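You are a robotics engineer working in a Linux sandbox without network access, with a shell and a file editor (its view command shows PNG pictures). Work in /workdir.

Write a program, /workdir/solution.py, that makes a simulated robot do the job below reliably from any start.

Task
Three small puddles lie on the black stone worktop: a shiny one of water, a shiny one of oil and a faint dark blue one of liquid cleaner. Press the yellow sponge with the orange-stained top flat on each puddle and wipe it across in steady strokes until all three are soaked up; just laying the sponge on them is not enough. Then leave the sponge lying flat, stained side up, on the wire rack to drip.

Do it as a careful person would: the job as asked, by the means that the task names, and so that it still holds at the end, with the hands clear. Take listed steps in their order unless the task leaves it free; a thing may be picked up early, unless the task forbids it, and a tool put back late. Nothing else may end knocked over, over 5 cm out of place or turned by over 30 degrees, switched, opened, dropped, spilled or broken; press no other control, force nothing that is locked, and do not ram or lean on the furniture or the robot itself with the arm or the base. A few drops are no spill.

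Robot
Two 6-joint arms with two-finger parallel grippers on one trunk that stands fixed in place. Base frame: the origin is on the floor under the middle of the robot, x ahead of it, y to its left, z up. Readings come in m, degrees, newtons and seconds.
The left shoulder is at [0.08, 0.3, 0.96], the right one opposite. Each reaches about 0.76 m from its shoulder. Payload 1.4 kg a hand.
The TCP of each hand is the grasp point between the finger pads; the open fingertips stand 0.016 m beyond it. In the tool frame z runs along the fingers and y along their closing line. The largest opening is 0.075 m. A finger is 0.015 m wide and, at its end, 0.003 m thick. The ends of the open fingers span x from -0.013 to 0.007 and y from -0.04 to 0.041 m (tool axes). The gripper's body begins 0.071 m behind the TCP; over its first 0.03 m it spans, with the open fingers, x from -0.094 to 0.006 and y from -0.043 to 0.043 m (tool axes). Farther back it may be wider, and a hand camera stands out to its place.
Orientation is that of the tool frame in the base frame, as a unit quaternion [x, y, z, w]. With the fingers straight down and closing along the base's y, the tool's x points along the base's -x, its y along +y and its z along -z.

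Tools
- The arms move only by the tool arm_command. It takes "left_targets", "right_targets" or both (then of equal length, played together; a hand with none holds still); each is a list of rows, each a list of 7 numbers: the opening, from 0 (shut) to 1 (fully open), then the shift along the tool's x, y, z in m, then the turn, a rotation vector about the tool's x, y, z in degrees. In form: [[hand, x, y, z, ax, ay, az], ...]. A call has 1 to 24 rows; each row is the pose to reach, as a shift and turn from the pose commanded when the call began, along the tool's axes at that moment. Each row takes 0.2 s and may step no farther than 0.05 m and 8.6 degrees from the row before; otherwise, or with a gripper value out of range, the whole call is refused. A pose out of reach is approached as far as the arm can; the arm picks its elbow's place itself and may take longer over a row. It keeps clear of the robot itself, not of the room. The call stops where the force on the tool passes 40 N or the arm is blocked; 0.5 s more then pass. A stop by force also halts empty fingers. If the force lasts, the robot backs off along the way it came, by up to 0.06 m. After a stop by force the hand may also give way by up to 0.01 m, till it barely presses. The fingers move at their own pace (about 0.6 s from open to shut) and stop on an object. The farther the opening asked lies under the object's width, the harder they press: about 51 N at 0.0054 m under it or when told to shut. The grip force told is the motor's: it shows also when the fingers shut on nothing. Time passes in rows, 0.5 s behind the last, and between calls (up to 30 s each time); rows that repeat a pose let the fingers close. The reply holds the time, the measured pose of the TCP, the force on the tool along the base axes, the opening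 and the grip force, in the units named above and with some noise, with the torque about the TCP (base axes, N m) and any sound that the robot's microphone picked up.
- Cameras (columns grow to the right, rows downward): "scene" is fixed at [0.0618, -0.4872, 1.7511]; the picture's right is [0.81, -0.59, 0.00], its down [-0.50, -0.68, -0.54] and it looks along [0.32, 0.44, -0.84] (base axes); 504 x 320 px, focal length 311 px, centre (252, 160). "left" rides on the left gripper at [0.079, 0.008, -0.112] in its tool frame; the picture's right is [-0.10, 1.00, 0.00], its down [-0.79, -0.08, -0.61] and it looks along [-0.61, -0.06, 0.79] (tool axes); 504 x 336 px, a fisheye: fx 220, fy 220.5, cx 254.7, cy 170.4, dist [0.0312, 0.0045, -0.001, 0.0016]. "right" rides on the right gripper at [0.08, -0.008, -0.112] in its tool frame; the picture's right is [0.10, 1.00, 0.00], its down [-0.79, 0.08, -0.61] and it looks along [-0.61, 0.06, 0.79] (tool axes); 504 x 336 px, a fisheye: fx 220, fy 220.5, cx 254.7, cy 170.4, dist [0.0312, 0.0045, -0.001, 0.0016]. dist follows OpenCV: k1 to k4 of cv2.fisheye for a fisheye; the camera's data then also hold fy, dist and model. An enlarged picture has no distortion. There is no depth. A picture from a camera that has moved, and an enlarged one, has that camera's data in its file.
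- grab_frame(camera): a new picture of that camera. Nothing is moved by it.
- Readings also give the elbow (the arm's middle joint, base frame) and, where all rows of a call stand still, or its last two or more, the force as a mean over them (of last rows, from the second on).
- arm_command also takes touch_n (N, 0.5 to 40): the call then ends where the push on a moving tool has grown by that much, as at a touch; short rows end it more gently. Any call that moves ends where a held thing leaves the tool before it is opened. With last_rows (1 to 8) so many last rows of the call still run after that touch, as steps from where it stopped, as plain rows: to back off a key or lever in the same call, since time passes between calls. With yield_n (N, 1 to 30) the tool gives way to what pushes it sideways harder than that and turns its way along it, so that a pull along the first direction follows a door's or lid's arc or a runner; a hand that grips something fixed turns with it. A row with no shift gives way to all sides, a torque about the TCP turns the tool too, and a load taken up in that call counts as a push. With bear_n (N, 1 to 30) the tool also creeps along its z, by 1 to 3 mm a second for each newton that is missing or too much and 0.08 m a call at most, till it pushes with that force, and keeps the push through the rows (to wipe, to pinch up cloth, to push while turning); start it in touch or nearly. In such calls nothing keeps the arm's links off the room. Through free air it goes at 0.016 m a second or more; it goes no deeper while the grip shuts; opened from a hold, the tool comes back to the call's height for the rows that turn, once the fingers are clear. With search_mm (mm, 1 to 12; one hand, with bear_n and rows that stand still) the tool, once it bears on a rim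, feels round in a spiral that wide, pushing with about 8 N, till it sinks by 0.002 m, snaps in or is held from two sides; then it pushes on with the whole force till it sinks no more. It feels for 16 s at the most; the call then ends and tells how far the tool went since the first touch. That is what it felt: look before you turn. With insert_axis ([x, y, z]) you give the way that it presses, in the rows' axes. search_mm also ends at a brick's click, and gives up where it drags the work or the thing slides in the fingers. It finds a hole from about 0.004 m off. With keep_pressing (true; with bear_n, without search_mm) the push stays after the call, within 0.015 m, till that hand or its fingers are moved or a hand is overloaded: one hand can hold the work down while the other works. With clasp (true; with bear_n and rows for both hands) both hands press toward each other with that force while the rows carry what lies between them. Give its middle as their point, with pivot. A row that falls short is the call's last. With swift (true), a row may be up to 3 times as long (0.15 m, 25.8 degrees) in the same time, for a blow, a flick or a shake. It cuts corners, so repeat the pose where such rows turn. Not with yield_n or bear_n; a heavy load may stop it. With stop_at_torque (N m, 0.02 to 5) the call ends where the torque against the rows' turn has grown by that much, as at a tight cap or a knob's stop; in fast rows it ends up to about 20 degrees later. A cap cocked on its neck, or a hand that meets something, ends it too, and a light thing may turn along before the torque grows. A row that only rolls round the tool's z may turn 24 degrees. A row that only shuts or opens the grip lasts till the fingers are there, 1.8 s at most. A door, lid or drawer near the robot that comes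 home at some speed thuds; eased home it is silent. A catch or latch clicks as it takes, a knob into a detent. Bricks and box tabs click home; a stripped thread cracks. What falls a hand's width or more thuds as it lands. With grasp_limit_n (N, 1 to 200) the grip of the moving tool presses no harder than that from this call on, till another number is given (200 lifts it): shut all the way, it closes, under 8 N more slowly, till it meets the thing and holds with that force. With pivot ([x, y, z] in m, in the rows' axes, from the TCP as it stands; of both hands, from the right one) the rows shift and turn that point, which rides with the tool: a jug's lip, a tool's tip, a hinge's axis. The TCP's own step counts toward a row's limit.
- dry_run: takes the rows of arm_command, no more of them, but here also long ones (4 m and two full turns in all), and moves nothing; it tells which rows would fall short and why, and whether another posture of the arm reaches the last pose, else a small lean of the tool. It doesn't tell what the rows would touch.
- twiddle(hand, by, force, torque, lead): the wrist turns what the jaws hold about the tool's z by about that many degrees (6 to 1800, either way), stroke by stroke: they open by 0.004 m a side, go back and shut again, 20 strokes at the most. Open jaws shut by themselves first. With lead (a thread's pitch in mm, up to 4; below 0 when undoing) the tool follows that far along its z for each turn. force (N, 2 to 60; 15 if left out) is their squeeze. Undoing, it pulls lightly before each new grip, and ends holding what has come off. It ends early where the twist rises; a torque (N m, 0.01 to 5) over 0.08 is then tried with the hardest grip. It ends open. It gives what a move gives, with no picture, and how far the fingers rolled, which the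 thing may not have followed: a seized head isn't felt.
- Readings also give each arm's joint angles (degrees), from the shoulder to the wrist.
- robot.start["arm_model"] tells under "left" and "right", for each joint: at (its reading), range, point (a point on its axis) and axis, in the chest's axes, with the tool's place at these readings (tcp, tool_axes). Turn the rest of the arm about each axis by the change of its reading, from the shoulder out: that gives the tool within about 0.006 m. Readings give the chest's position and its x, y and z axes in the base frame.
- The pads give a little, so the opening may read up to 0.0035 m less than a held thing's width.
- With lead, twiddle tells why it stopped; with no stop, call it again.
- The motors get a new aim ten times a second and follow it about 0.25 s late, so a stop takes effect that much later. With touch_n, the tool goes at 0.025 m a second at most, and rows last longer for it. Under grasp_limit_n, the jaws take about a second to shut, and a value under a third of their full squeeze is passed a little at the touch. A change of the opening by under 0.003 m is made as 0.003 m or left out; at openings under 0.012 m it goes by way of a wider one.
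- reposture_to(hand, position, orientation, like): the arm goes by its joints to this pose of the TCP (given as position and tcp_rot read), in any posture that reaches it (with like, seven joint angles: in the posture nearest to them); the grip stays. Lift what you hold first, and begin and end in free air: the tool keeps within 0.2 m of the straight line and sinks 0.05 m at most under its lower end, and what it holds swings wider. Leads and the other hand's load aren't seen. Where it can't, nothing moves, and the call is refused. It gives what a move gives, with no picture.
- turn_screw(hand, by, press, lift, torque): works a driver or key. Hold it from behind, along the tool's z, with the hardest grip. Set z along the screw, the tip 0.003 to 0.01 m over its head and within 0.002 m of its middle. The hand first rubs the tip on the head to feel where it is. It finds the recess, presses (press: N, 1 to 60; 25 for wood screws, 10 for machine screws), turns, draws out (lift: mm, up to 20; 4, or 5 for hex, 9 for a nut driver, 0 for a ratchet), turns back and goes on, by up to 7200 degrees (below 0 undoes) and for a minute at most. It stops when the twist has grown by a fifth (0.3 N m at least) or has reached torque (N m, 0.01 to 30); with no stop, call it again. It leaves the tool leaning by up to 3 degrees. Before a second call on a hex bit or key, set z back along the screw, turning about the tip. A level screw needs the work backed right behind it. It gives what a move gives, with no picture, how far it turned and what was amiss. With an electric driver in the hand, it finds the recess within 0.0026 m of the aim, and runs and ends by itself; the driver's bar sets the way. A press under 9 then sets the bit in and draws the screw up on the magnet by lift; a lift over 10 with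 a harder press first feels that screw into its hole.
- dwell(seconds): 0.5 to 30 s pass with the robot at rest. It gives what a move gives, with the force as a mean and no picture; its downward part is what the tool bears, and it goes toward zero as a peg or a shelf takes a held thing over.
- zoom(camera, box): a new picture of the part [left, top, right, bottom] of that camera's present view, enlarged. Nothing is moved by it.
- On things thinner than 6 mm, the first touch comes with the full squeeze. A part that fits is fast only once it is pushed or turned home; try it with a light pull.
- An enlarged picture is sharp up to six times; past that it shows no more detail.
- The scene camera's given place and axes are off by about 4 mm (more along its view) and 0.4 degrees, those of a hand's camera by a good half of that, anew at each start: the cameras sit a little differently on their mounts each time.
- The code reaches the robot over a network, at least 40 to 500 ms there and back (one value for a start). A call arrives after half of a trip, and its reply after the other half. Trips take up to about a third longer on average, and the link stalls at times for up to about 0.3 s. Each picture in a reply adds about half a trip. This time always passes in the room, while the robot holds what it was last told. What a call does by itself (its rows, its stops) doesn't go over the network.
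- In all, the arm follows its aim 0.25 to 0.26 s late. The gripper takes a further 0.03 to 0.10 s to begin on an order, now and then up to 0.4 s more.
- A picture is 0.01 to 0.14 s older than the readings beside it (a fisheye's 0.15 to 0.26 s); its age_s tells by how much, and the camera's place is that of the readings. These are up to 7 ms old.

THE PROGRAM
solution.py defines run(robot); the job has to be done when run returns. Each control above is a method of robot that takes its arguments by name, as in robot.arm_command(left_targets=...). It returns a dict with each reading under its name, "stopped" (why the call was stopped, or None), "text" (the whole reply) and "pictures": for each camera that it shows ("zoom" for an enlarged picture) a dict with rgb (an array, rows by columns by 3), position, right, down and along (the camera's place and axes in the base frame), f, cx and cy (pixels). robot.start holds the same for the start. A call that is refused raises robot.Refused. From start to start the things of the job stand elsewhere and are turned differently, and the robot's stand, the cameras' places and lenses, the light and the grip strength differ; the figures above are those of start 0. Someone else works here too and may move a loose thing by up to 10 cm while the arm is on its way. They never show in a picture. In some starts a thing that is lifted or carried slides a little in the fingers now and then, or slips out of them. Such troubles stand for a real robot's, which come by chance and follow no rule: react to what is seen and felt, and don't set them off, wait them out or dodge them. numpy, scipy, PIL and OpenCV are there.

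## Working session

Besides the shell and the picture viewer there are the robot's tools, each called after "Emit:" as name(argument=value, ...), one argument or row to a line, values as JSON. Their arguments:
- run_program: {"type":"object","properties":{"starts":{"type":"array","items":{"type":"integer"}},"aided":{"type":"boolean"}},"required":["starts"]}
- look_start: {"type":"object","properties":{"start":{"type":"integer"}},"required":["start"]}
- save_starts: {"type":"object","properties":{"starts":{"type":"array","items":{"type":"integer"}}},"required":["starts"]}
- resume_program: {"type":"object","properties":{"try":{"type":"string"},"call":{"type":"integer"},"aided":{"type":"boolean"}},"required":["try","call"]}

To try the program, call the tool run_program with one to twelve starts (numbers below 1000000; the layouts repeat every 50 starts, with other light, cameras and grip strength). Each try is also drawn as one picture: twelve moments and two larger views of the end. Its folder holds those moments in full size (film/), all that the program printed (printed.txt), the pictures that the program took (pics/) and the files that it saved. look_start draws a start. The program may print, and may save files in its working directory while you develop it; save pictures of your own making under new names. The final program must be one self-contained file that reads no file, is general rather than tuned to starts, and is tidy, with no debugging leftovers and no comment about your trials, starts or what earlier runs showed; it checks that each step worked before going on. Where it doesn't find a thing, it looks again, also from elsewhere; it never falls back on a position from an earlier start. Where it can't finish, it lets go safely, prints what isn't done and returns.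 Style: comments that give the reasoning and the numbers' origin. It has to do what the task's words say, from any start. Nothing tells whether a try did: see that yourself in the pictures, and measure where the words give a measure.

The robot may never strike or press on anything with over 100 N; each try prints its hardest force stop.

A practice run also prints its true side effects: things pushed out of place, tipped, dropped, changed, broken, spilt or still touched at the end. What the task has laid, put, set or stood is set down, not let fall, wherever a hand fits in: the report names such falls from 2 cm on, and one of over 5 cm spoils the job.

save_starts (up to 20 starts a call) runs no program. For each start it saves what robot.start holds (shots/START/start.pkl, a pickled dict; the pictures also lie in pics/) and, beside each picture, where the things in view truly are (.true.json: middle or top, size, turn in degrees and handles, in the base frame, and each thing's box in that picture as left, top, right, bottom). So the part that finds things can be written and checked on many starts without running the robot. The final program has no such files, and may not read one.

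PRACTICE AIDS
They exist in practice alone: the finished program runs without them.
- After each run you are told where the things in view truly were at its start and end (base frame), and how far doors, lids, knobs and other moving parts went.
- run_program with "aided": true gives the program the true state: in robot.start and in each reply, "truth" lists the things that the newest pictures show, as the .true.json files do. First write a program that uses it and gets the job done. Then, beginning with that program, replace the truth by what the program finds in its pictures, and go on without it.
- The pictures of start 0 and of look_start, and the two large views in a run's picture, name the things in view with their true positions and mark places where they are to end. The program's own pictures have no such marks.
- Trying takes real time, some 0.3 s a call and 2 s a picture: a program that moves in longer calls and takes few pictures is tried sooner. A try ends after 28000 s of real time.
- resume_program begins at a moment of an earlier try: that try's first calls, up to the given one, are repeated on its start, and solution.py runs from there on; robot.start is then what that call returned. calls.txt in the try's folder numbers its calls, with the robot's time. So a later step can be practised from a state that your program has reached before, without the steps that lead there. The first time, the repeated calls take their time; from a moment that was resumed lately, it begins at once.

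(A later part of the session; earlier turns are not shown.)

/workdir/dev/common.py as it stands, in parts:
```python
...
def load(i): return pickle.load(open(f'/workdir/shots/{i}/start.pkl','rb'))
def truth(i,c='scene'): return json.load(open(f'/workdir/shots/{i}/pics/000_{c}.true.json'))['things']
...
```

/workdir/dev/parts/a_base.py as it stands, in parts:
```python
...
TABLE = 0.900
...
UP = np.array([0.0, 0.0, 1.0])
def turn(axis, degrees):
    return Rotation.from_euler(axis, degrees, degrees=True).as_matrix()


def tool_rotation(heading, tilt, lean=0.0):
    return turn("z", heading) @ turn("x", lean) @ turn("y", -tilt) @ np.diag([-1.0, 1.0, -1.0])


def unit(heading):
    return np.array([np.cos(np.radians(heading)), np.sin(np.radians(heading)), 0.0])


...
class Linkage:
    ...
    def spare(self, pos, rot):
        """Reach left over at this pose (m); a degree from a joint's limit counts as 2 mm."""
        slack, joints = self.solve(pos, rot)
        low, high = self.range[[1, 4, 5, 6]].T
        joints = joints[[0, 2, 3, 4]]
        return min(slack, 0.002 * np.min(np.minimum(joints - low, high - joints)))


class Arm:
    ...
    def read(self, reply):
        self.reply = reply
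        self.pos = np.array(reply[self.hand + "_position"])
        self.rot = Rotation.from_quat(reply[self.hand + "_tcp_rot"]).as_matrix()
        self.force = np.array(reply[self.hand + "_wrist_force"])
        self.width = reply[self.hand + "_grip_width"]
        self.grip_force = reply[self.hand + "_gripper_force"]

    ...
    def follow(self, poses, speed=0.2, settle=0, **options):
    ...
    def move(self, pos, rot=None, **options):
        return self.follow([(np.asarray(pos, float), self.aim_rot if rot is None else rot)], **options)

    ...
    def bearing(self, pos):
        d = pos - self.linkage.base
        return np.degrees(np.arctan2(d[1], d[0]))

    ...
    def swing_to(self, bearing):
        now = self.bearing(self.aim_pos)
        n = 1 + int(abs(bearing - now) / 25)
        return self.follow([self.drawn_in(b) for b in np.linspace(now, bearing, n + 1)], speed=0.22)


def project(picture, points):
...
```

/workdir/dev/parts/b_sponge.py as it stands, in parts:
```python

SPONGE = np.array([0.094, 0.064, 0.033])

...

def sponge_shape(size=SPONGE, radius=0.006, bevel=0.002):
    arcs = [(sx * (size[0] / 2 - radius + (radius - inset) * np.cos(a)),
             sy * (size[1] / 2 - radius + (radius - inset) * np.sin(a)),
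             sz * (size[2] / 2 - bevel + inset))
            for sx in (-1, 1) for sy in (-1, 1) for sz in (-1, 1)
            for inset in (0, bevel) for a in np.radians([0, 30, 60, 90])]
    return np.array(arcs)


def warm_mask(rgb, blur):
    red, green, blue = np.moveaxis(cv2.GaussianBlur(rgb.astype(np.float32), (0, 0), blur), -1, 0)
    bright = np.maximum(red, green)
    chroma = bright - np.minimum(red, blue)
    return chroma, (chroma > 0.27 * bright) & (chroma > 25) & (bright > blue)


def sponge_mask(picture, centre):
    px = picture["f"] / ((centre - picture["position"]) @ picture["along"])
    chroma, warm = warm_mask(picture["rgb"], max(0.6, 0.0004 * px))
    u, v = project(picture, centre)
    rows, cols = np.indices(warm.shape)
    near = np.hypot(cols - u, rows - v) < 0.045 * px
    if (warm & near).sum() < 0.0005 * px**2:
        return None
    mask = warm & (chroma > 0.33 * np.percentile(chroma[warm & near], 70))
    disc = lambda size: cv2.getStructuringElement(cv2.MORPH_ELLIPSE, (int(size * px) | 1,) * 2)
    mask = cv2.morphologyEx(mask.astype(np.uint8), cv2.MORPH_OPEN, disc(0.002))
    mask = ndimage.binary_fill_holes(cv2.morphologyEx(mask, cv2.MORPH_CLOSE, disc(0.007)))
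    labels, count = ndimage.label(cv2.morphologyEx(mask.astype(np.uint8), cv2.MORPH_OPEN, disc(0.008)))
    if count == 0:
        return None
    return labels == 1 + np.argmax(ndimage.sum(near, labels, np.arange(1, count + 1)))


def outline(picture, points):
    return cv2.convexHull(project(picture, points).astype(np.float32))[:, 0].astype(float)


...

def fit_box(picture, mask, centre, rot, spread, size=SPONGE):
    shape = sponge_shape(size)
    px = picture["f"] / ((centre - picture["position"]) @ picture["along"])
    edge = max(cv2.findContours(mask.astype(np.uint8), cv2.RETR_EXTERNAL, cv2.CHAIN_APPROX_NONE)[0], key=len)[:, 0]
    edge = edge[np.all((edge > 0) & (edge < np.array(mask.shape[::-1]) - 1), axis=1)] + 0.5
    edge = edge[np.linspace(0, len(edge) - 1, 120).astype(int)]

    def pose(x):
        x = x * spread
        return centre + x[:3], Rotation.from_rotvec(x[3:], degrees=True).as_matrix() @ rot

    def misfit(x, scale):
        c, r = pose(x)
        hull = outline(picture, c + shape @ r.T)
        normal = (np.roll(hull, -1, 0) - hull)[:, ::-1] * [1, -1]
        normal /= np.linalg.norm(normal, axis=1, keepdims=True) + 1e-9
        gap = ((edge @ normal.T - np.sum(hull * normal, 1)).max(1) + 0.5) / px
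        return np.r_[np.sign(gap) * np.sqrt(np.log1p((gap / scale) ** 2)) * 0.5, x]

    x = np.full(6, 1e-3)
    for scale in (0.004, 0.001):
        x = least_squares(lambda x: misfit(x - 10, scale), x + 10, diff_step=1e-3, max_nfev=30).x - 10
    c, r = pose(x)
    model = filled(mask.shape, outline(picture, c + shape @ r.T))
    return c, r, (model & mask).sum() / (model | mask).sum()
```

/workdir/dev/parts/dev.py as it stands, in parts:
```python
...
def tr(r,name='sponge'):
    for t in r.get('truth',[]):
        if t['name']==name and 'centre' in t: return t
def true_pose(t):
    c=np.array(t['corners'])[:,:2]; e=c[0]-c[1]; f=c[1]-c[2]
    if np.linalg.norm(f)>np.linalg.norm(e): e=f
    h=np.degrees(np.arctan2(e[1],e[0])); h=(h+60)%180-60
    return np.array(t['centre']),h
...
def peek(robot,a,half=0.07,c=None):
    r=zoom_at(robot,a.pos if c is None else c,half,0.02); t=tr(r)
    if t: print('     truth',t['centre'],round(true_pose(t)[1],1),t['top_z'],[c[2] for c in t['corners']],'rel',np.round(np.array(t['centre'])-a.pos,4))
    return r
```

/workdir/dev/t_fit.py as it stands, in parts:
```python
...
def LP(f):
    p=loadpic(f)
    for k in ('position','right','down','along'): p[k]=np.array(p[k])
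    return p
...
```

View /workdir/view/a.png

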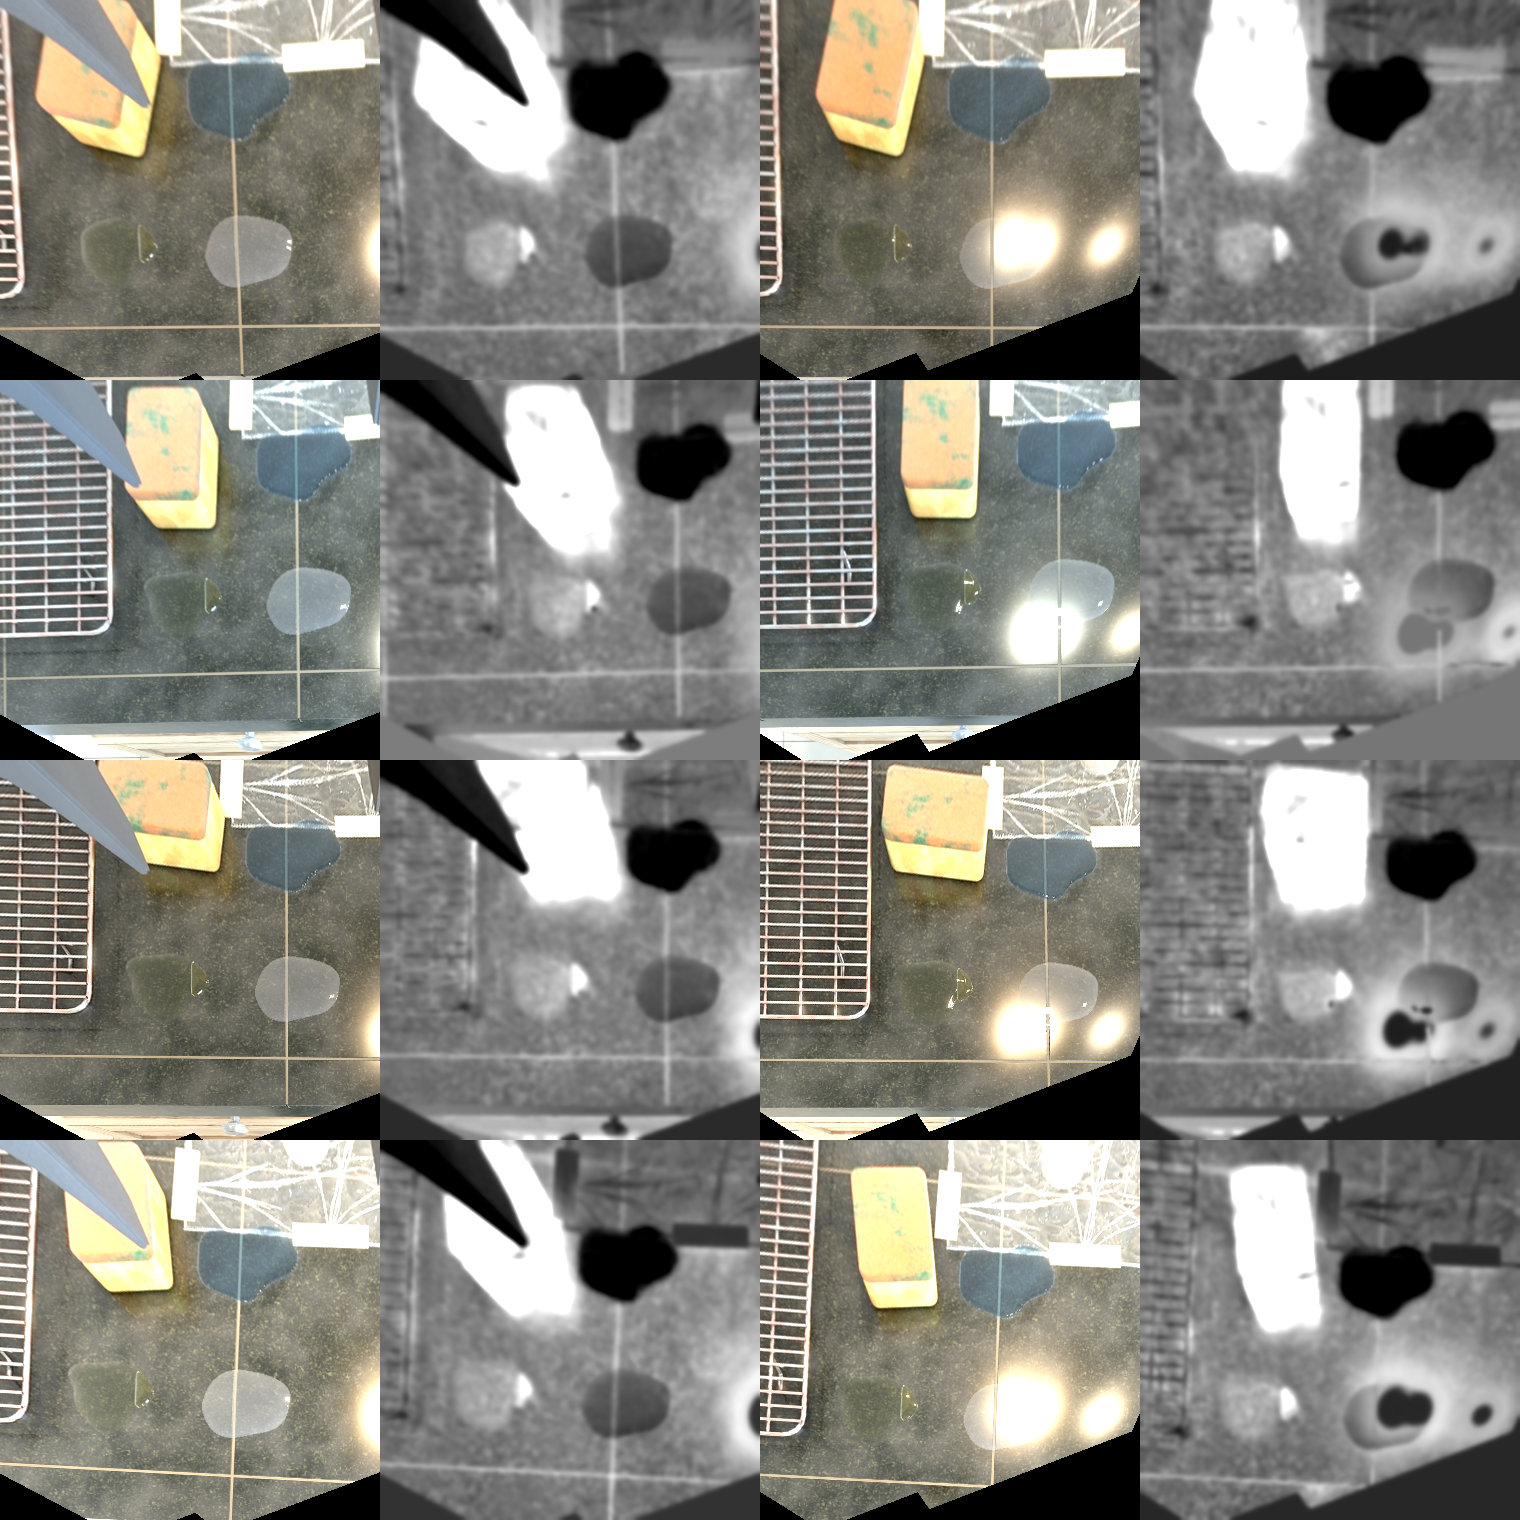

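```bash
cd /workdir/dev
cat > t_plan2.py <<'E'
from common import load,truth
exec(open('parts/a_base.py').read()); exec(open('parts/dev.py').read())
s=load(0); LR=Linkage(s,'right'); LL=Linkage(s,'left')
print(LR.base,LR.range.tolist(),LR.wrist_in_tool)
def mint(L,p,h,lean=0):
    for t in range(-30,70):
        if L.spare(np.array(p),tool_rotation(h,t,lean))>0.004: return t
    return 99
for i in range(50):
    c,a=true_pose([x for x in truth(i) if x['name']=='sponge'][0]); rk=[x for x in truth(i) if 'rack' in x['name']][0]
    dx,dy=np.array(rk['top'][:2])-[0.6,0.16]
    g=lambda s,d=0,L=LR,a=a:mint(L,np.r_[c[:2],0.927]-s*unit(a),a+d)
    blue=[mint(LR,[0.595+dx,-0.118+dy,0.94],h) for h in (0,15)]
    oil=mint(LR,[0.46+dx,-0.005+dy,0.94],0)
    rack=[mint(LR,[0.41+dx+.07,0.03+dy+m,0.955],h) for h,m in ((0,0.06),(40,0.072))]
    if max(g(0.01),min(blue),oil,min(rack))>44: print(i,c[:2],round(a),'dxy',round(dx,3),round(dy,3),'grasp',g(0.01),g(0.02),g(0.033),g(0.033,-14),'left',g(0.033,14,LL,a-180) if a>45 else g(0.02,0,LL),'blue',blue,'oil',oil,'rack',rack)
E
python t_plan2.py
```

```text
[ 0.0599 -0.2999  0.9191] [[-148.0, 173.0], [-88.0, 118.0], [0.0, 0.0], [2.0, 175.0], [-88.0, 88.0], [2.0, 178.0], [-118.0, 118.0]] [-4.39852320e-02  2.08111530e-05 -1.66297763e-01]
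5 [ 0.653 -0.09 ] -21 dxy 0.05 -0.05 grasp 50 48 46 59 left 58 blue [38, 37] oil 19 rack [40, 36]
15 [ 0.653 -0.078] -16 dxy 0.05 -0.05 grasp 49 47 45 55 left 57 blue [38, 37] oil 19 rack [40, 36]
16 [ 0.652 -0.085] 84 dxy 0.05 -0.05 grasp 99 99 99 59 left 99 blue [38, 37] oil 19 rack [40, 36]
17 [0.594 0.06 ] 93 dxy -0.01 0.104 grasp 99 99 99 57 left 42 blue [40, 37] oil 36 rack [67, 51]
19 [ 0.651 -0.032] -6 dxy 0.05 0.0 grasp 50 48 46 53 left 53 blue [41, 40] oil 26 rack [50, 43]
28 [ 0.55  -0.038] 91 dxy 0.0 0.0 grasp 46 45 44 31 left 38 blue [31, 30] oil 16 rack [41, 35]
30 [ 0.567 -0.036] 100 dxy 0.0 0.0 grasp 99 99 99 48 left 38 blue [31, 30] oil 16 rack [41, 35]
32 [ 0.595 -0.037] 80 dxy 0.0 0.0 grasp 52 50 49 39 left 64 blue [31, 30] oil 16 rack [41, 35]
33 [0.591 0.021] -18 dxy 0.0 0.05 grasp 54 53 51 99 left 32 blue [35, 34] oil 25 rack [53, 42]
38 [0.554 0.017] 87 dxy 0.0 0.069 grasp 49 47 46 36 left 36 blue [38, 36] oil 29 rack [58, 46]
39 [ 0.577 -0.035] 89 dxy 0.0 0.0 grasp 56 56 55 39 left 48 blue [31, 30] oil 16 rack [41, 35]
40 [ 0.639 -0.033] 89 dxy 0.05 0.0 grasp 99 99 99 62 left 67 blue [41, 40] oil 26 rack [50, 43]
45 [0.636 0.029] -6 dxy 0.05 0.05 grasp 57 55 52 64 left 42 blue [46, 44] oil 35 rack [61, 50]
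46 [0.651 0.012] 9 dxy 0.05 0.05 grasp 51 49 46 51 left 53 blue [46, 44] oil 35 rack [61, 50]
48 [0.614 0.016] -10 dxy 0.05 0.05 grasp 52 50 48 60 left 38 blue [46, 44] oil 35 rack [61, 50]
```

```bash
cd /workdir/dev; cat > e7.py <<'E'
def mint(L,ph):
    for t in range(10,70):
        if all(L.spare(np.array(p),tool_rotation(h,t))>0.004 for p,h in ph): return t
def run(robot):
    r=Arm(robot,'right'); l=Arm(robot,'left')
    for a in (r,l):
        if a.pos[2]<0.98: a.move([a.pos[0],a.pos[1],0.99])
    l.swing_to(70); r.swing_to(-40)
    rep=robot.grab_frame(camera='scene'); c,h=true_pose(tr(rep)); print('sponge',c,h)
    b=r.bearing(c); rot=np.clip(b-h,-45,45); h0=b-rot/2; h1=b+rot/2
    tip=np.r_[c[:2],0.934]-0.005*unit(b); end=tip-0.06*unit(0)
    TIP=np.array([-0.003,0,0.016])
    P=lambda p,h,t:(p-tool_rotation(h,t)@TIP,tool_rotation(h,t))
    t=[t for t in range(10,70) if all(r.linkage.spare(*P(p,hh,t))>0.004 for p,hh in((tip,h0),(tip+0.03*UP,h0),(end,h1)))][0]
    print('plan',h0,h1,t)
    r.opening=0.45
    r.swing_to(b)
    r.move(*P(tip+0.04*UP-0.03*unit(b),h0,t)); r.move(*P(tip+0.02*UP,h0,t),settle=2)
    r.move(*P(tip-0.008*UP,h0,t),speed=0.04,settle=2)
    peek(robot,r,0.09)
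    r.follow([P(tip+(end-tip)*k-0.008*UP,h0+(h1-h0)*k,t) for k in np.linspace(0.1,1,10)],speed=0.04,settle=2)
    peek(robot,r,0.09)
    r.move(r.aim_pos+0.04*UP,speed=0.08,settle=1)
    peek(robot,r,0.09)
E
cat parts/a_base.py parts/dev.py e7.py > ../solution.py
```

```text
(no output)
```

Emit:
run_program(
  starts=[16,40,45],
  aided=true,
)

```text
start 16: the program ran to its end; ended at 22 s after 14 calls; force stops 0; side effects: none; picture: runs/011_start16/film.png
truly, at the start (base frame, m): sponge middle [0.652, -0.085, 0.917]; drying rack top [0.65, 0.11, 0.918], turned 0.0 degrees; drying rack middle [0.65, 0.11, 0.909], turned 0.0 degrees; top left island unit drawer middle [0.617, -0.09, 0.769], slid to 0.0 (shut 0.0, open 0.475)
truly, at the end (base frame, m): sponge middle [0.597, -0.095, 0.917]; drying rack top [0.65, 0.11, 0.918], turned 0.0 degrees; top left island unit drawer middle [0.617, -0.09, 0.769], slid to 0.0 (shut 0.0, open 0.475); drying rack middle [0.65, 0.11, 0.909], turned 0.0 degrees; empty portion cup middle [0.76, -0.255, 0.917], turned -90.0 degrees; empty portion cup middle [0.845, -0.27, 0.917], turned -90.0 degrees; second left island unit drawer middle [0.617, -0.09, 0.628], slid to 0.0 (shut 0.0, open 0.475); cup of orange wash middle [0.779, -0.382, 0.917], turned -90.0 degrees; cup of rose wash middle [0.9, -0.366, 0.917], turned -90.0 degrees
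truly, parts that move: top left island unit drawer slides from 0 (shut) to 475 (open) mm: 0 at the start, 0 to 0 on the way, 0 at the end; second left island unit drawer slides from 0 (shut) to 475 (open) mm: 0 at the start, 0 to 0 on the way, 0 at the end
  r t=1.2 p=[0.303, -0.298, 0.986] off=[-3, 0, -4] rot=[0, 1, 0] tilt=1 hd=0 F=[-1.4, -0.1, -3.2] w=0.075 gf=0.0
  l t=2.4 p=[0.395, 0.298, 0.987] off=[2, 1, -3] rot=[0, 1, 0] tilt=1 hd=-1 F=[-4.9, 0.3, -3.3] w=0.075 gf=0.1
  l t=5.9 p=[0.155, 0.563, 1.039] off=[-1, 0, -1] rot=[0, 0, 0] tilt=12 hd=70 F=[-0.9, -4.2, -5.0] w=0.075 gf=0.1
  r t=8.1 p=[0.274, -0.477, 1.04] off=[0, 3, 0] rot=[0, 0, 0] tilt=12 hd=-40 F=[-1.4, 0.9, -2.1] w=0.075 gf=0.2
sponge [ 0.652 -0.085  0.917] 84.22567409733671
plan 42.474555145139995 -2.5254448548600053 46
  r t=11.3 p=[0.32, -0.205, 1.039] off=[-3, -1, -1] rot=[0, 0, 0] tilt=12 hd=20 F=[-4.7, -1.7, -4.0] w=0.0341 gf=0.0
  r t=13.5 p=[0.603, -0.105, 0.984] off=[-6, 1, 1] rot=[0, 0, 0] tilt=46 hd=42 F=[-12.0, -2.7, -4.4] w=0.0341 gf=0.1
  r t=14.8 p=[0.635, -0.094, 0.97] off=[-2, 2, 7] rot=[0, -1, 0] tilt=47 hd=42 F=[-9.6, -2.7, -3.0] w=0.0341 gf=0.0
  r t=16.6 p=[0.639, -0.094, 0.944] off=[2, 2, 9] rot=[0, -1, 0] tilt=47 hd=42 F=[7.0, 1.8, 3.0] w=0.0341 gf=0.2
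     truth [0.654, -0.084, 0.916] 84.9 0.933 [0.929, 0.904, 0.905, 0.903] rel [ 0.0146  0.0097 -0.0282]
  r t=19.8 p=[0.586, -0.086, 0.944] off=[12, 0, 9] rot=[1, -3, 0] tilt=49 hd=-3 F=[5.9, 0.9, 1.3] w=0.0341 gf=0.0
     truth [0.604, -0.094, 0.918] 40.0 0.937 [0.909, 0.929, 0.928, 0.905] rel [ 0.0184 -0.0077 -0.0257]
  r t=21.4 p=[0.573, -0.09, 0.962] off=[-1, -4, -13] rot=[-1, 1, 0] tilt=45 hd=-3 F=[0.7, -0.7, -1.8] w=0.0341 gf=0.0
     truth [0.597, -0.095, 0.917] 42.7 0.932 [0.904, 0.904, 0.929, 0.904] rel [ 0.024  -0.0049 -0.0452]

start 40: the program ran to its end; ended at 26 s after 14 calls; force stops 0; side effects: none; picture: runs/011_start40/film.png
truly, at the start (base frame, m): sponge middle [0.639, -0.033, 0.917]; drying rack top [0.65, 0.16, 0.918], turned 0.0 degrees; drying rack middle [0.65, 0.16, 0.909], turned 0.0 degrees; top left island unit drawer middle [0.617, -0.04, 0.769], slid to 0.0 (shut 0.0, open 0.475)
truly, at the end (base frame, m): sponge middle [0.591, -0.045, 0.917]; drying rack top [0.65, 0.16, 0.918], turned 0.0 degrees; top left island unit drawer middle [0.617, -0.04, 0.769], slid to 0.0 (shut 0.0, open 0.475); drying rack middle [0.65, 0.16, 0.909], turned 0.0 degrees; empty portion cup middle [0.76, -0.205, 0.917], turned -90.0 degrees; empty portion cup middle [0.845, -0.22, 0.917], turned -90.0 degrees; second left island unit drawer middle [0.617, -0.04, 0.628], slid to 0.0 (shut 0.0, open 0.475); cup of orange wash middle [0.779, -0.332, 0.917], turned -90.0 degrees; cup of rose wash middle [0.9, -0.316, 0.917], turned -90.0 degrees
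truly, parts that move: top left island unit drawer slides from 0 (shut) to 475 (open) mm: 0 at the start, 0 to 0 on the way, 0 at the end; second left island unit drawer slides from 0 (shut) to 475 (open) mm: 0 at the start, 0 to 0 on the way, 0 at the end
  r t=1.3 p=[0.307, -0.3, 0.986] off=[0, 0, -4] rot=[0, 1, 0] tilt=1 hd=-0 F=[-0.6, -0.1, -1.9] w=0.075 gf=0.0
  l t=2.8 p=[0.306, 0.298, 0.983] off=[0, 0, -7] rot=[0, 1, 0] tilt=1 hd=-0 F=[-1.0, -0.8, -3.5] w=0.075 gf=0.0
  l t=6.5 p=[0.156, 0.56, 1.04] off=[0, -3, 0] rot=[0, 0, 0] tilt=12 hd=70 F=[0.0, -4.3, -2.6] w=0.075 gf=0.0
  r t=8.9 p=[0.273, -0.481, 1.04] off=[-1, -1, 0] rot=[0, 0, 0] tilt=12 hd=-40 F=[-4.0, 3.8, -4.8] w=0.075 gf=0.1
sponge [ 0.639 -0.033  0.917] 89.3562542858246
plan 47.26447166504134 2.2644716650413415 47
  r t=13.2 p=[0.311, -0.185, 1.039] off=[-3, -2, -1] rot=[0, 0, 0] tilt=12 hd=25 F=[0.1, -0.4, -0.8] w=0.0337 gf=0.1
  r t=15.7 p=[0.594, -0.057, 0.986] off=[-4, 1, 3] rot=[0, 0, 0] tilt=47 hd=47 F=[-13.3, -3.9, -4.5] w=0.0337 gf=0.1
  r t=17.1 p=[0.625, -0.046, 0.968] off=[0, -1, 6] rot=[0, 0, 0] tilt=48 hd=47 F=[-9.0, -2.7, -1.9] w=0.0337 gf=0.0
  r t=19.2 p=[0.63, -0.042, 0.948] off=[4, 3, 13] rot=[1, -1, 0] tilt=49 hd=47 F=[8.9, 3.0, 5.7] w=0.0337 gf=0.0
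     truth [0.641, -0.032, 0.916] 88.1 0.934 [0.929, 0.904, 0.907, 0.917] rel [ 0.0115  0.0102 -0.0316]
  r t=23.2 p=[0.576, -0.035, 0.949] off=[15, 1, 15] rot=[1, -4, -1] tilt=51 hd=2 F=[7.7, 3.6, 2.0] w=0.0337 gf=0.0
     truth [0.601, -0.041, 0.918] 45.5 0.939 [0.911, 0.93, 0.927, 0.905] rel [ 0.0254 -0.0061 -0.0313]
  r t=25.4 p=[0.562, -0.038, 0.971] off=[1, -2, -4] rot=[-1, 0, 0] tilt=47 hd=2 F=[-3.2, -2.3, -2.1] w=0.0337 gf=0.2
     truth [0.591, -0.045, 0.917] 42.7 0.932 [0.904, 0.904, 0.929, 0.904] rel [ 0.0293 -0.0073 -0.0541]

start 45: the program ran to its end; ended at 23 s after 14 calls; force stops 0; side effects: none; picture: runs/011_start45/film.png
truly, at the start (base frame, m): sponge middle [0.636, 0.029, 0.917]; drying rack top [0.65, 0.21, 0.918], turned 0.0 degrees; drying rack middle [0.65, 0.21, 0.909], turned 0.0 degrees; top left island unit drawer middle [0.617, 0.01, 0.769], slid to 0.0 (shut 0.0, open 0.475); middle island unit drawer middle [0.617, -0.6, 0.768], slid to 0.0 (shut 0.0, open 0.475)
truly, at the end (base frame, m): sponge middle [0.578, 0.031, 0.917]; drying rack top [0.65, 0.21, 0.918], turned 0.0 degrees; top left island unit drawer middle [0.617, 0.01, 0.769], slid to 0.0 (shut 0.0, open 0.475); drying rack middle [0.65, 0.21, 0.909], turned 0.0 degrees; empty portion cup middle [0.76, -0.155, 0.917], turned -90.0 degrees; second left island unit drawer middle [0.617, 0.01, 0.628], slid to 0.0 (shut 0.0, open 0.475); empty portion cup middle [0.845, -0.17, 0.917], turned -90.0 degrees; cup of orange wash middle [0.779, -0.282, 0.917], turned -90.0 degrees; cup of rose wash middle [0.9, -0.266, 0.917], turned -90.0 degrees
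truly, parts that move: top left island unit drawer slides from 0 (shut) to 475 (open) mm: 0 at the start, 0 to 0 on the way, 0 at the end; middle island unit drawer slides from 0 (shut) to 475 (open) mm: 0 at the start, 0 to 0 on the way, 0 at the end; second left island unit drawer slides from 0 (shut) to 475 (open) mm: 0 at the start, 0 to 0 on the way, 0 at the end
  r t=1.2 p=[0.307, -0.299, 0.986] off=[-1, 1, -4] rot=[0, 1, 0] tilt=0 hd=1 F=[-0.4, 0.4, -4.2] w=0.0749 gf=0.2
  l t=2.5 p=[0.306, 0.302, 0.985] off=[1, 0, -5] rot=[0, 1, 0] tilt=1 hd=-0 F=[-2.1, 0.3, -3.0] w=0.0749 gf=0.1
  l t=5.9 p=[0.156, 0.561, 1.04] off=[0, -2, 0] rot=[0, 0, 0] tilt=12 hd=70 F=[-0.7, 0.7, -0.2] w=0.0749 gf=0.1
  r t=8.2 p=[0.275, -0.481, 1.038] off=[1, -1, -2] rot=[0, 0, 0] tilt=12 hd=-40 F=[2.5, -1.4, 1.7] w=0.0749 gf=0.0
sponge [0.636 0.029 0.917] -5.710593137499636
plan 12.009645613786912 47.450123116360004 52
  r t=11.9 p=[0.301, -0.161, 1.04] off=[-2, 0, 0] rot=[0, 0, 0] tilt=12 hd=29 F=[-4.8, -4.6, -4.8] w=0.0334 gf=0.1
  r t=14.3 p=[0.592, 0.006, 0.986] off=[1, -2, 5] rot=[0, 0, 0] tilt=52 hd=12 F=[-11.5, -9.1, -3.6] w=0.0334 gf=0.1
  r t=15.6 p=[0.618, 0.023, 0.969] off=[0, 0, 8] rot=[0, 0, 0] tilt=52 hd=12 F=[-13.3, -9.4, -3.9] w=0.0334 gf=0.1
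  r t=17.5 p=[0.624, 0.026, 0.954] off=[6, 2, 20] rot=[2, -3, 0] tilt=55 hd=12 F=[5.0, 2.6, 4.8] w=0.0334 gf=0.0
     truth [0.638, 0.03, 0.917] -3.8 0.935 [0.929, 0.905, 0.907, 0.904] rel [ 0.0143  0.004  -0.0367]
  r t=20.8 p=[0.579, 0.023, 0.957] off=[18, 7, 24] rot=[3, -5, -1] tilt=57 hd=47 F=[5.5, 3.9, 3.2] w=0.0331 gf=0.1
     truth [0.595, 0.037, 0.917] 19.8 0.935 [0.906, 0.906, 0.928, 0.929] rel [ 0.0156  0.014  -0.0404]
  r t=22.5 p=[0.562, 0.014, 0.967] off=[0, -2, -7] rot=[0, 1, 0] tilt=51 hd=47 F=[-1.1, -0.5, -1.7] w=0.0334 gf=0.0
     truth [0.578, 0.031, 0.917] 28.6 0.932 [0.929, 0.929, 0.929, 0.918] rel [ 0.0163  0.0169 -0.0497]
```

```bash
cd /workdir/dev
python - <<'E'
s=open('parts/b_sponge.py').read()
s=s.replace("[0.094, 0.064, 0.033]","[0.094, 0.064, 0.034]")
a=s.index("def warm_mask"); b=s.index("def outline")
s=s[:a]+'''def sponge_colours(rgb, blur):
    red, green, blue = np.moveaxis(cv2.GaussianBlur(rgb.astype(np.float32), (0, 0), blur), -1, 0)
    bright = np.maximum(red, green)
    chroma = np.where(bright > blue, bright - np.minimum(red, blue), 0)
    yellow = (green > 0.74 * red) & (green < 1.1 * red)
    warm = chroma > np.maximum(25, np.where(yellow, 0.34, 0.25) * bright)
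    return chroma * warm, yellow


def pixels_per_metre(picture, point):
    return picture["f"] / ((point - picture["position"]) @ picture["along"])


def sponge_mask(picture, centre):
    px = pixels_per_metre(picture, centre)
    chroma, yellow = sponge_colours(picture["rgb"], max(0.6, 0.0004 * px))
    u, v = project(picture, centre)
    rows, cols = np.indices(chroma.shape)
    near = (np.hypot(cols - u, rows - v) < 0.045 * px) & (chroma > 0)
    if near.sum() < 0.0005 * px**2:
        return None
    mask = chroma > np.where(yellow, 0.45, 0.3) * np.percentile(chroma[near], 70)
    disc = lambda size: cv2.getStructuringElement(cv2.MORPH_ELLIPSE, (int(size * px) | 1,) * 2)
    mask = cv2.morphologyEx(mask.astype(np.uint8), cv2.MORPH_OPEN, disc(0.002))
    mask = ndimage.binary_fill_holes(cv2.morphologyEx(mask, cv2.MORPH_CLOSE, disc(0.007)))
    labels, count = ndimage.label(cv2.morphologyEx(mask.astype(np.uint8), cv2.MORPH_OPEN, disc(0.008)))
    if count == 0:
        return None
    return labels == 1 + np.argmax(ndimage.sum(near, labels, np.arange(1, count + 1)))


'''+s[b:]
s=s.replace('''    px = picture["f"] / ((centre - picture["position"]) @ picture["along"])
    edge''','''    px = pixels_per_metre(picture, centre)
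    edge''')
open('parts/b_sponge.py','w').write(s)
E
python t_fit.py; cat > t_corr.py <<'E'
from t_fit import *
for d in sorted(glob.glob('../runs/010*')):
    log=json.load(open(d+'/log.json')); c,h=true_pose(tr(log))
    z=sorted(glob.glob(d+'/pics/*zoom.png')); s=d[-3:]
    for f,q in zip(z[-3:-1],log['poses']):
        p=LP(f); m=sponge_mask(p,c)
        c2,r2,iou=fit_box(p,m,c,turn('z',h),np.array([.02,.02,.01,4,4,8]))
        tcp=np.array(q['pos']); cc=tcp+turn('z',h)@r2.T@(c2-tcp)
        s+=f' | raw {np.round(1000*(c2-c),1)} corr {np.round(1000*(cc-c),1)}'
    print(s)
E
python t_corr.py
```

```text
100 | d=[ 1.5  7.6 13.7] r=[ 1.6 -1.3 -0.1] iou=0.98 | d=[ 2.4  9.2 10.6] r=[ 2.  -1.4 -2.3] iou=0.98 || d=[ 3.6 -1.4] r=0.9 iou=0.95 0.05
102 | d=[5.4 5.5 5.6] r=[1.  0.  1.7] iou=0.96 | d=[6.  4.2 4.7] r=[ 1.4 -0.2  2.1] iou=0.97 || d=[1.4 3.8] r=0.0 iou=0.96 0.06
103 | d=[ 8.1 -1.7  2. ] r=[-3.8  0.   3.5] iou=0.98 | d=[ 8.3 -2.3  2.5] r=[-3.5  0.2  3.6] iou=0.96 || d=[ 5.3 -3.9] r=-0.6 iou=0.99 0.08
105 | d=[6.4 0.1 6.3] r=[1.3 4.1 0.8] iou=0.94 | d=[8.  1.8 5.4] r=[0.4 3.5 4.9] iou=0.88 || d=[ 1.2 -7.9] r=-0.4 iou=0.96 0.06
106 | d=[4.6 1.7 0.6] r=[-1.8  0.5  0.4] iou=0.97 | d=[ 4.   1.7 -2. ] r=[-2.6  5.7 -0.6] iou=0.73 || d=[ 7.1 -1.7] r=0.3 iou=0.95 0.06
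108 | d=[ 3.5 -0.8 -3.6] r=[-1.   5.9  0.8] iou=0.89 | d=[ 2.5  0.  -5.4] r=[-0.3 10.2  1.4] iou=0.88 || d=[-1.6  1.7] r=0.8 iou=0.95 0.07
109 | d=[ 2.2 -0.6 -1.3] r=[ 3.1  1.  -3.9] iou=0.97 | d=[ 1.   0.4 -1. ] r=[ 2.9  1.  -3.8] iou=0.96 || d=[ 3.1 -4.1] r=0.1 iou=0.97 0.07
113 | d=[ 4.3 -3.2 -3.1] r=[-0.2  0.1 -0.1] iou=0.96 | d=[ 3.8 -2.7 -2.1] r=[-0.3  0.5 -0. ] iou=0.95 0.06
116 | d=[-2.1  0.6 -1. ] r=[ 1.4 -0.7  0.8] iou=0.98 | d=[-0.2  1.2 -0.9] r=[-0.1 -0.7 -2.6] iou=0.96 || d=[ -4.6 -13.1] r=-0.5 iou=0.95 0.06
117 | d=[ 3.   1.6 -6.1] r=[ 4.8 -3.5  3.7] iou=0.94 | d=[ 2.5 -0.3 -4.1] r=[ 3.3 -2.6  1.1] iou=0.93 || d=[-2.  -1.9] r=0.4 iou=0.98 0.08
120 | d=[-2.8  2.7  5.1] r=[ 1.5 -0.1  1. ] iou=0.98 | d=[-4.   2.7  4. ] r=[1.7 0.  0.9] iou=0.96 || d=[ 5.  -6.1] r=0.6 iou=0.98 0.07
125 | d=[1.5 1.5 2. ] r=[ 2.8  1.  -1.3] iou=0.98 | d=[0.8 1.5 1. ] r=[ 2.8  0.8 -1.3] iou=0.98 || d=[-0.6 -1.1] r=-0.2 iou=0.94 0.07
100 | raw [ 1.5  7.6 13.7] corr [-0.3  6.4 11.8] | raw [ 2.4  9.2 10.6] corr [ 1.   8.6 10.1]
102 | raw [5.4 5.5 5.6] corr [6.1 2.8 5.4] | raw [6.  4.2 4.7] corr [6.  2.8 4.6]
103 | raw [ 8.1 -1.7  2. ] corr [ 8.9 -0.8  2.8] | raw [ 8.3 -2.3  2.5] corr [ 8.3 -0.7  2.4]
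105 | raw [6.4 0.1 6.3] corr [10.1 -3.6  9.1] | raw [8.  1.8 5.4] corr [ 9.7 -0.5  6.4]
106 | raw [4.6 1.7 0.6] corr [ 2.5  2.2 -0.3] | raw [ 4.   1.7 -2. ] corr [ 2.2  6.4 -0.9]
108 | raw [ 3.5 -0.8 -3.6] corr [11.2 -0.5  2. ] | raw [ 2.5  0.  -5.4] corr [11.3 -0.5 -2.6]
109 | raw [ 2.2 -0.6 -1.3] corr [ 2.9 -0.9 -1. ] | raw [ 1.   0.4 -1. ] corr [ 2.1 -1.2 -0.8]
113 | raw [ 4.3 -3.2 -3.1] corr [ 4.4 -2.8 -3. ] | raw [ 3.8 -2.7 -2.1] corr [ 4.2 -2.5 -2. ]
116 | raw [-2.1  0.6 -1. ] corr [ 0.3 -1.  -0.7] | raw [-0.2  1.2 -0.9] corr [-1.9  0.7 -1.3]
117 | raw [ 3.   1.6 -6.1] corr [ 7.9 -5.6 -0.8] | raw [ 2.5 -0.3 -4.1] corr [ 5.4 -2.5 -3.6]
120 | raw [-2.8  2.7  5.1] corr [-2.9  0.3  4.3] | raw [-4.   2.7  4. ] corr [-4.2  1.5  4. ]
125 | raw [1.5 1.5 2. ] corr [ 2.7 -0.7  2.3] | raw [0.8 1.5 1. ] corr [ 1.7 -0.5  1.2]
```

```bash
cd /workdir/dev; python - <<'E'
s=open('parts/b_sponge.py').read()
a=s.index("def fit_box")
s=s[:a]+'''def outward_normals(hull):
    normal = (np.roll(hull, -1, 0) - hull)[:, ::-1] * [1, -1]
    return normal / (np.linalg.norm(normal, axis=1, keepdims=True) + 1e-9)


def colour_edges(colourful, hull, reach):
    along = np.r_[0, np.cumsum(np.linalg.norm(np.roll(hull, -1, 0) - hull, axis=1))]
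    at = np.linspace(0, along[-1], 120, endpoint=False)
    start = np.stack([np.interp(at, along, np.r_[line, line[0]]) for line in hull.T], -1)
    normal = outward_normals(hull)[np.searchsorted(along, at, "right") - 1]
    rays = start[:, None] + normal[:, None] * np.arange(-reach, reach, 0.25)[:, None]
    profile = ndimage.map_coordinates(colourful, [rays[..., 1] - 0.5, rays[..., 0] - 0.5], order=1, cval=np.nan)
    whole = np.isfinite(profile).all(1)
    return rays[whole, np.argmin(np.gradient(profile[whole], axis=1), 1)]


def fit_box(picture, mask, centre, rot, spread):
    shape = sponge_shape()
    px = pixels_per_metre(picture, centre)

    def pose(x):
        x = (x - 10) * spread
        return centre + x[:3], Rotation.from_rotvec(x[3:], degrees=True).as_matrix() @ rot

    def hull_at(x):
        c, r = pose(x)
        return outline(picture, c + shape @ r.T)

    def gaps(x, edge):
        hull = hull_at(x)
        normal = outward_normals(hull)
        return (edge @ normal.T - np.sum(hull * normal, 1)).max(1) / px

    def improve(x, edge, tolerance):
        def misfit(x):
            gap = gaps(x, edge) / tolerance
            return np.r_[0.5 * np.sign(gap) * np.sqrt(np.log1p(gap**2)), x - 10]
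        return least_squares(misfit, x, diff_step=1e-3, max_nfev=25).x

    edge = max(cv2.findContours(mask.astype(np.uint8), cv2.RETR_EXTERNAL, cv2.CHAIN_APPROX_NONE)[0], key=len)[:, 0]
    edge = edge[np.all((edge > 0) & (edge < np.array(mask.shape[::-1]) - 1), axis=1)] + 0.5
    x = improve(np.full(6, 10.0), edge[::1 + len(edge) // 120], 0.004)
    smooth = cv2.GaussianBlur(picture["rgb"].astype(np.float32), (0, 0), max(1.0, 0.0005 * px))
    colourful = np.sqrt(np.ptp(smooth, axis=-1) + 10)
    for reach in (0.007, 0.004, 0.003):
        edge = colour_edges(colourful, hull_at(x), reach * px)
        x = improve(x, edge, reach / 4)
    return *pose(x), np.sum(np.abs(gaps(x, edge)) < 0.001) / 120
'''
s=s.replace("def sponge_shape(size=SPONGE, radius","def sponge_shape(radius").replace("size[0]","SPONGE[0]").replace("size[1]","SPONGE[1]").replace("size[2]","SPONGE[2]")
open('parts/b_sponge.py','w').write(s)
E
python t_fit.py;python t_corr.py
```

```text
100 | d=[ 0.9  7.7 14.2] r=[ 2.2 -1.7  0.1] iou=0.93 | d=[ 1.1  8.8 11.5] r=[ 2.1 -1.7 -3.1] iou=0.97 || d=[ 3.7 -1. ] r=0.0 iou=0.78 0.11
102 | d=[3.3 5.  7.5] r=[ 2.2 -0.5  2.1] iou=0.97 | d=[4.5 3.6 6.4] r=[ 1.8 -0.6  2.1] iou=0.97 || d=[1.3 3.8] r=-0.1 iou=0.77 0.12
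103 | d=[ 7.  -1.9  2.6] r=[-3.7  0.   3.5] iou=0.99 | d=[ 7.1 -2.5  3.3] r=[-3.9  0.1  3.4] iou=0.90 || d=[ 5.  -3.7] r=-1.5 iou=0.77 0.15
105 | d=[ 5.9 -0.2  8.9] r=[ 1.6  0.4 -0.1] iou=0.98 | d=[ 6.9 -0.5  8.3] r=[1.9 0.6 0.6] iou=0.90 || d=[ 1.  -7.7] r=0.3 iou=1.00 0.13
106 | d=[ 3.  -0.1  2.2] r=[-0.6  0.   2.1] iou=0.99 | d=[2.3 1.1 1.6] r=[-0.9  0.1  2.2] iou=0.98 || d=[ 6.4 -1.6] r=0.3 iou=1.00 0.12
108 | d=[-0.1 -1.8  2. ] r=[-1.2  0.8  0.1] iou=0.96 | d=[ 0.5 -0.9  1.8] r=[-0.7  0.7  0.6] iou=0.93 || d=[-1.3  2. ] r=-0.2 iou=0.76 0.14
109 | d=[-0.  -1.6  0.4] r=[ 3.2  1.8 -3.5] iou=0.98 | d=[-0.4 -0.3  0.2] r=[ 3.   1.4 -3.6] iou=0.98 || d=[ 2.8 -4.2] r=0.0 iou=0.91 0.12
113 | d=[ 1.2 -4.  -0.6] r=[-0.   1.4  0.3] iou=0.97 | d=[ 1.7 -3.2 -0. ] r=[-0.3  1.5  0.2] iou=0.99 0.08
116 | d=[-2.2  0.3 -0.7] r=[ 1.4 -1.1  0.9] iou=0.96 | d=[-2.4 -0.2  0.2] r=[ 0.9 -0.8 -0.2] iou=0.95 || d=[ -4.9 -13.4] r=-0.4 iou=0.94 0.13
117 | d=[ 0.8  4.1 -4.6] r=[ 2.4 -1.7  1.4] iou=0.95 | d=[ 2.1  1.2 -2.8] r=[ 2.4 -1.7  1.3] iou=0.97 || d=[-1.9 -1.9] r=1.0 iou=0.72 0.13
120 | d=[-4.6  2.3  6.3] r=[ 1.9 -0.   0.9] iou=0.97 | d=[-5.3  2.4  4.9] r=[ 1.5 -0.2  0.2] iou=0.90 || d=[ 4.7 -6.1] r=0.4 iou=0.99 0.12
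125 | d=[0.2 1.  3. ] r=[ 3.2  0.7 -1.5] iou=0.99 | d=[-0.1  1.   1.9] r=[ 3.1  0.5 -1.5] iou=0.99 || d=[-0.9 -1. ] r=0.5 iou=0.97 0.12
100 | raw [ 0.9  7.7 14.2] corr [-1.2  5.8 11.9] | raw [ 1.1  8.8 11.5] corr [-0.5  8.2 11.1]
102 | raw [3.3 5.  7.5] corr [3.8 0.8 6.6] | raw [4.5 3.6 6.4] corr [4.2 2.  6.3]
103 | raw [ 7.  -1.9  2.6] corr [ 7.7 -1.   3.3] | raw [ 7.1 -2.5  3.3] corr [ 7.  -0.5  3.1]
105 | raw [ 5.9 -0.2  8.9] corr [ 5.6 -1.9  8.4] | raw [ 6.9 -0.5  8.3] corr [ 6.8 -1.8  8.4]
106 | raw [ 3.  -0.1  2.2] corr [ 3.1 -1.5  1.9] | raw [2.3 1.1 1.6] corr [1.9 1.2 1.6]
108 | raw [-0.1 -1.8  2. ] corr [ 1.  -0.4  3. ] | raw [ 0.5 -0.9  1.8] corr [ 1.1 -0.5  1.9]
109 | raw [-0.  -1.6  0.4] corr [ 1.8 -2.3  1.5] | raw [-0.4 -0.3  0.2] corr [ 1.1 -2.   0.5]
113 | raw [ 1.2 -4.  -0.6] corr [ 3.1 -4.2  0.7] | raw [ 1.7 -3.2 -0. ] corr [ 2.9 -3.   0.2]
116 | raw [-2.2  0.3 -0.7] corr [ 0.2 -1.9 -0.8] | raw [-2.4 -0.2  0.2] corr [-1.8 -0.9 -0.3]
117 | raw [ 0.8  4.1 -4.6] corr [ 3.6  1.  -2.3] | raw [ 2.1  1.2 -2.8] corr [ 4.  -0.2 -2.5]
120 | raw [-4.6  2.3  6.3] corr [-4.8 -0.5  5.4] | raw [-5.3  2.4  4.9] corr [-5.6  1.4  4.9]
125 | raw [0.2 1.  3. ] corr [ 1.1 -1.5  3. ] | raw [-0.1  1.   1.9] corr [ 0.6 -1.2  2.1]
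```

```bash
cd /workdir/dev; sed -i 's/< 0.001) \/ 120/< 0.0015) \/ 120/' parts/b_sponge.py
cat > parts/c_map.py <<'E'


PITCH = 0.001
AREA = np.array([[0.30, 0.88], [-0.44, 0.46]])
RACK = np.array([0.38, 0.26, 0.018])


def map_points(height=TABLE):
    xs, ys = (np.arange(low, high, PITCH) for low, high in AREA)
    return np.stack([*np.meshgrid(xs, ys, indexing="ij"), np.full((len(xs), len(ys)), height)], -1)


def top_view(pictures, height=TABLE):
    points = map_points(height)
    total, weight = np.zeros(points.shape, np.float32), np.zeros(points.shape[:2], np.float32)
    for picture in pictures:
        pixel = project(picture, points).astype(np.float32) - 0.5
        inside = np.minimum(pixel, np.array(picture["rgb"].shape[1::-1]) - 1 - pixel).min(-1).clip(0, 20)
        total += inside[..., None] * cv2.remap(picture["rgb"], pixel, None, cv2.INTER_LINEAR)
        weight += inside
    return total / np.maximum(weight, 1e-6)[..., None], weight > 0


class Rack:
    def __init__(self, centre, heading):
        self.centre, self.heading = centre, heading

    def inset(self, points):
        """How far points lie inside the rack's outline (m); negative outside."""
        local = (np.asarray(points) - self.centre) @ turn("z", self.heading)
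        return (RACK[:2] / 2 - np.abs(local[..., :2])).min(-1)


def fit_rack(pictures):
    view, seen = top_view(pictures, TABLE + RACK[2])
    grey = cv2.GaussianBlur(np.log(view.mean(-1) + 8), (0, 0), 0.7)
    wire = grey - cv2.morphologyEx(grey, cv2.MORPH_OPEN, np.ones((7, 7))) > 0.35
    grid = cv2.morphologyEx(wire.astype(np.uint8), cv2.MORPH_CLOSE, cv2.getStructuringElement(cv2.MORPH_ELLIPSE, (15, 15)))
    down, across = np.gradient(grey)
    doubled = (down + 1j * across) ** 2
    lined = ndimage.gaussian_filter(doubled / (np.abs(doubled) + 0.003), 12)
    grid = np.where(seen, grid * np.clip(np.abs(lined) / 0.15, 0, 1) - 0.5, 0).astype(np.float32)
    main = np.degrees(np.angle(np.sum((lined**2)[grid > 0]))) / 4
    size = np.round(RACK[1::-1] / PITCH).astype(int)
    middle = np.array(grid.shape[::-1]) / 2
    best = -np.inf
    for heading in (main, main + 90):
        to_map = np.c_[turn("z", -heading)[:2, :2], middle - turn("z", -heading)[:2, :2] @ (550, 550)]
        square = cv2.warpAffine(grid, to_map, (1100, 1100), flags=cv2.WARP_INVERSE_MAP)
        box = lambda size: cv2.boxFilter(square, -1, size.tolist(), normalize=False, borderType=cv2.BORDER_CONSTANT)
        score = (2 * box(size) - box(size + 30)) / size.prod()
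        _, top, _, at = cv2.minMaxLoc(score)
        if top > best:
            best, rack = top, Rack(np.r_[AREA[:, 0] + PITCH * (to_map @ [*at, 1])[::-1], TABLE + RACK[2]], heading)
    return rack, best
E
cat > t_rack.py <<'E'
from t_fit import *
import sys
from common import truth
exec(open('parts/c_map.py').read())
for d in sorted(glob.glob('../runs/'+sys.argv[1]+'*')):
    n=int(d.split('start')[1]); rack=[t for t in truth(n%50) if 'rack' in t['name']][0]
    z=sorted(glob.glob(d+'/pics/*zoom.png')); t=time.time()
    r,s=fit_rack([LP(f) for f in z[:6]])
    print(n,np.round(1000*(r.centre-rack['top'])),round((r.heading-rack['yaw']+90)%180-90,1),round(s,2),round(time.time()-t,1))
E
python t_rack.py 010
```

```text
100 [4. 2. 0.] -0.4 0.41 0.4
102 [2. 0. 0.] 0.4 0.47 0.4
103 [ 4. -6.  0.] -0.7 0.51 0.4
105 [ -1. -13.   0.] 0.7 0.5 0.3
106 [ 6. -6.  0.] 0.3 0.44 0.4
108 [-13.   3.   0.] 0.7 0.5 0.4
109 [ -4. -10.   0.] 1.3 0.5 0.3
113 [-13.   1.   0.] -0.6 0.51 0.3
116 [ -3. -23.   0.] -0.2 0.5 0.3
117 [-3. -4.  0.] -0.1 0.31 0.3
120 [ 5. -9.  0.] -0.6 0.49 0.3
125 [-4. -4.  0.] 0.4 0.51 0.3
```

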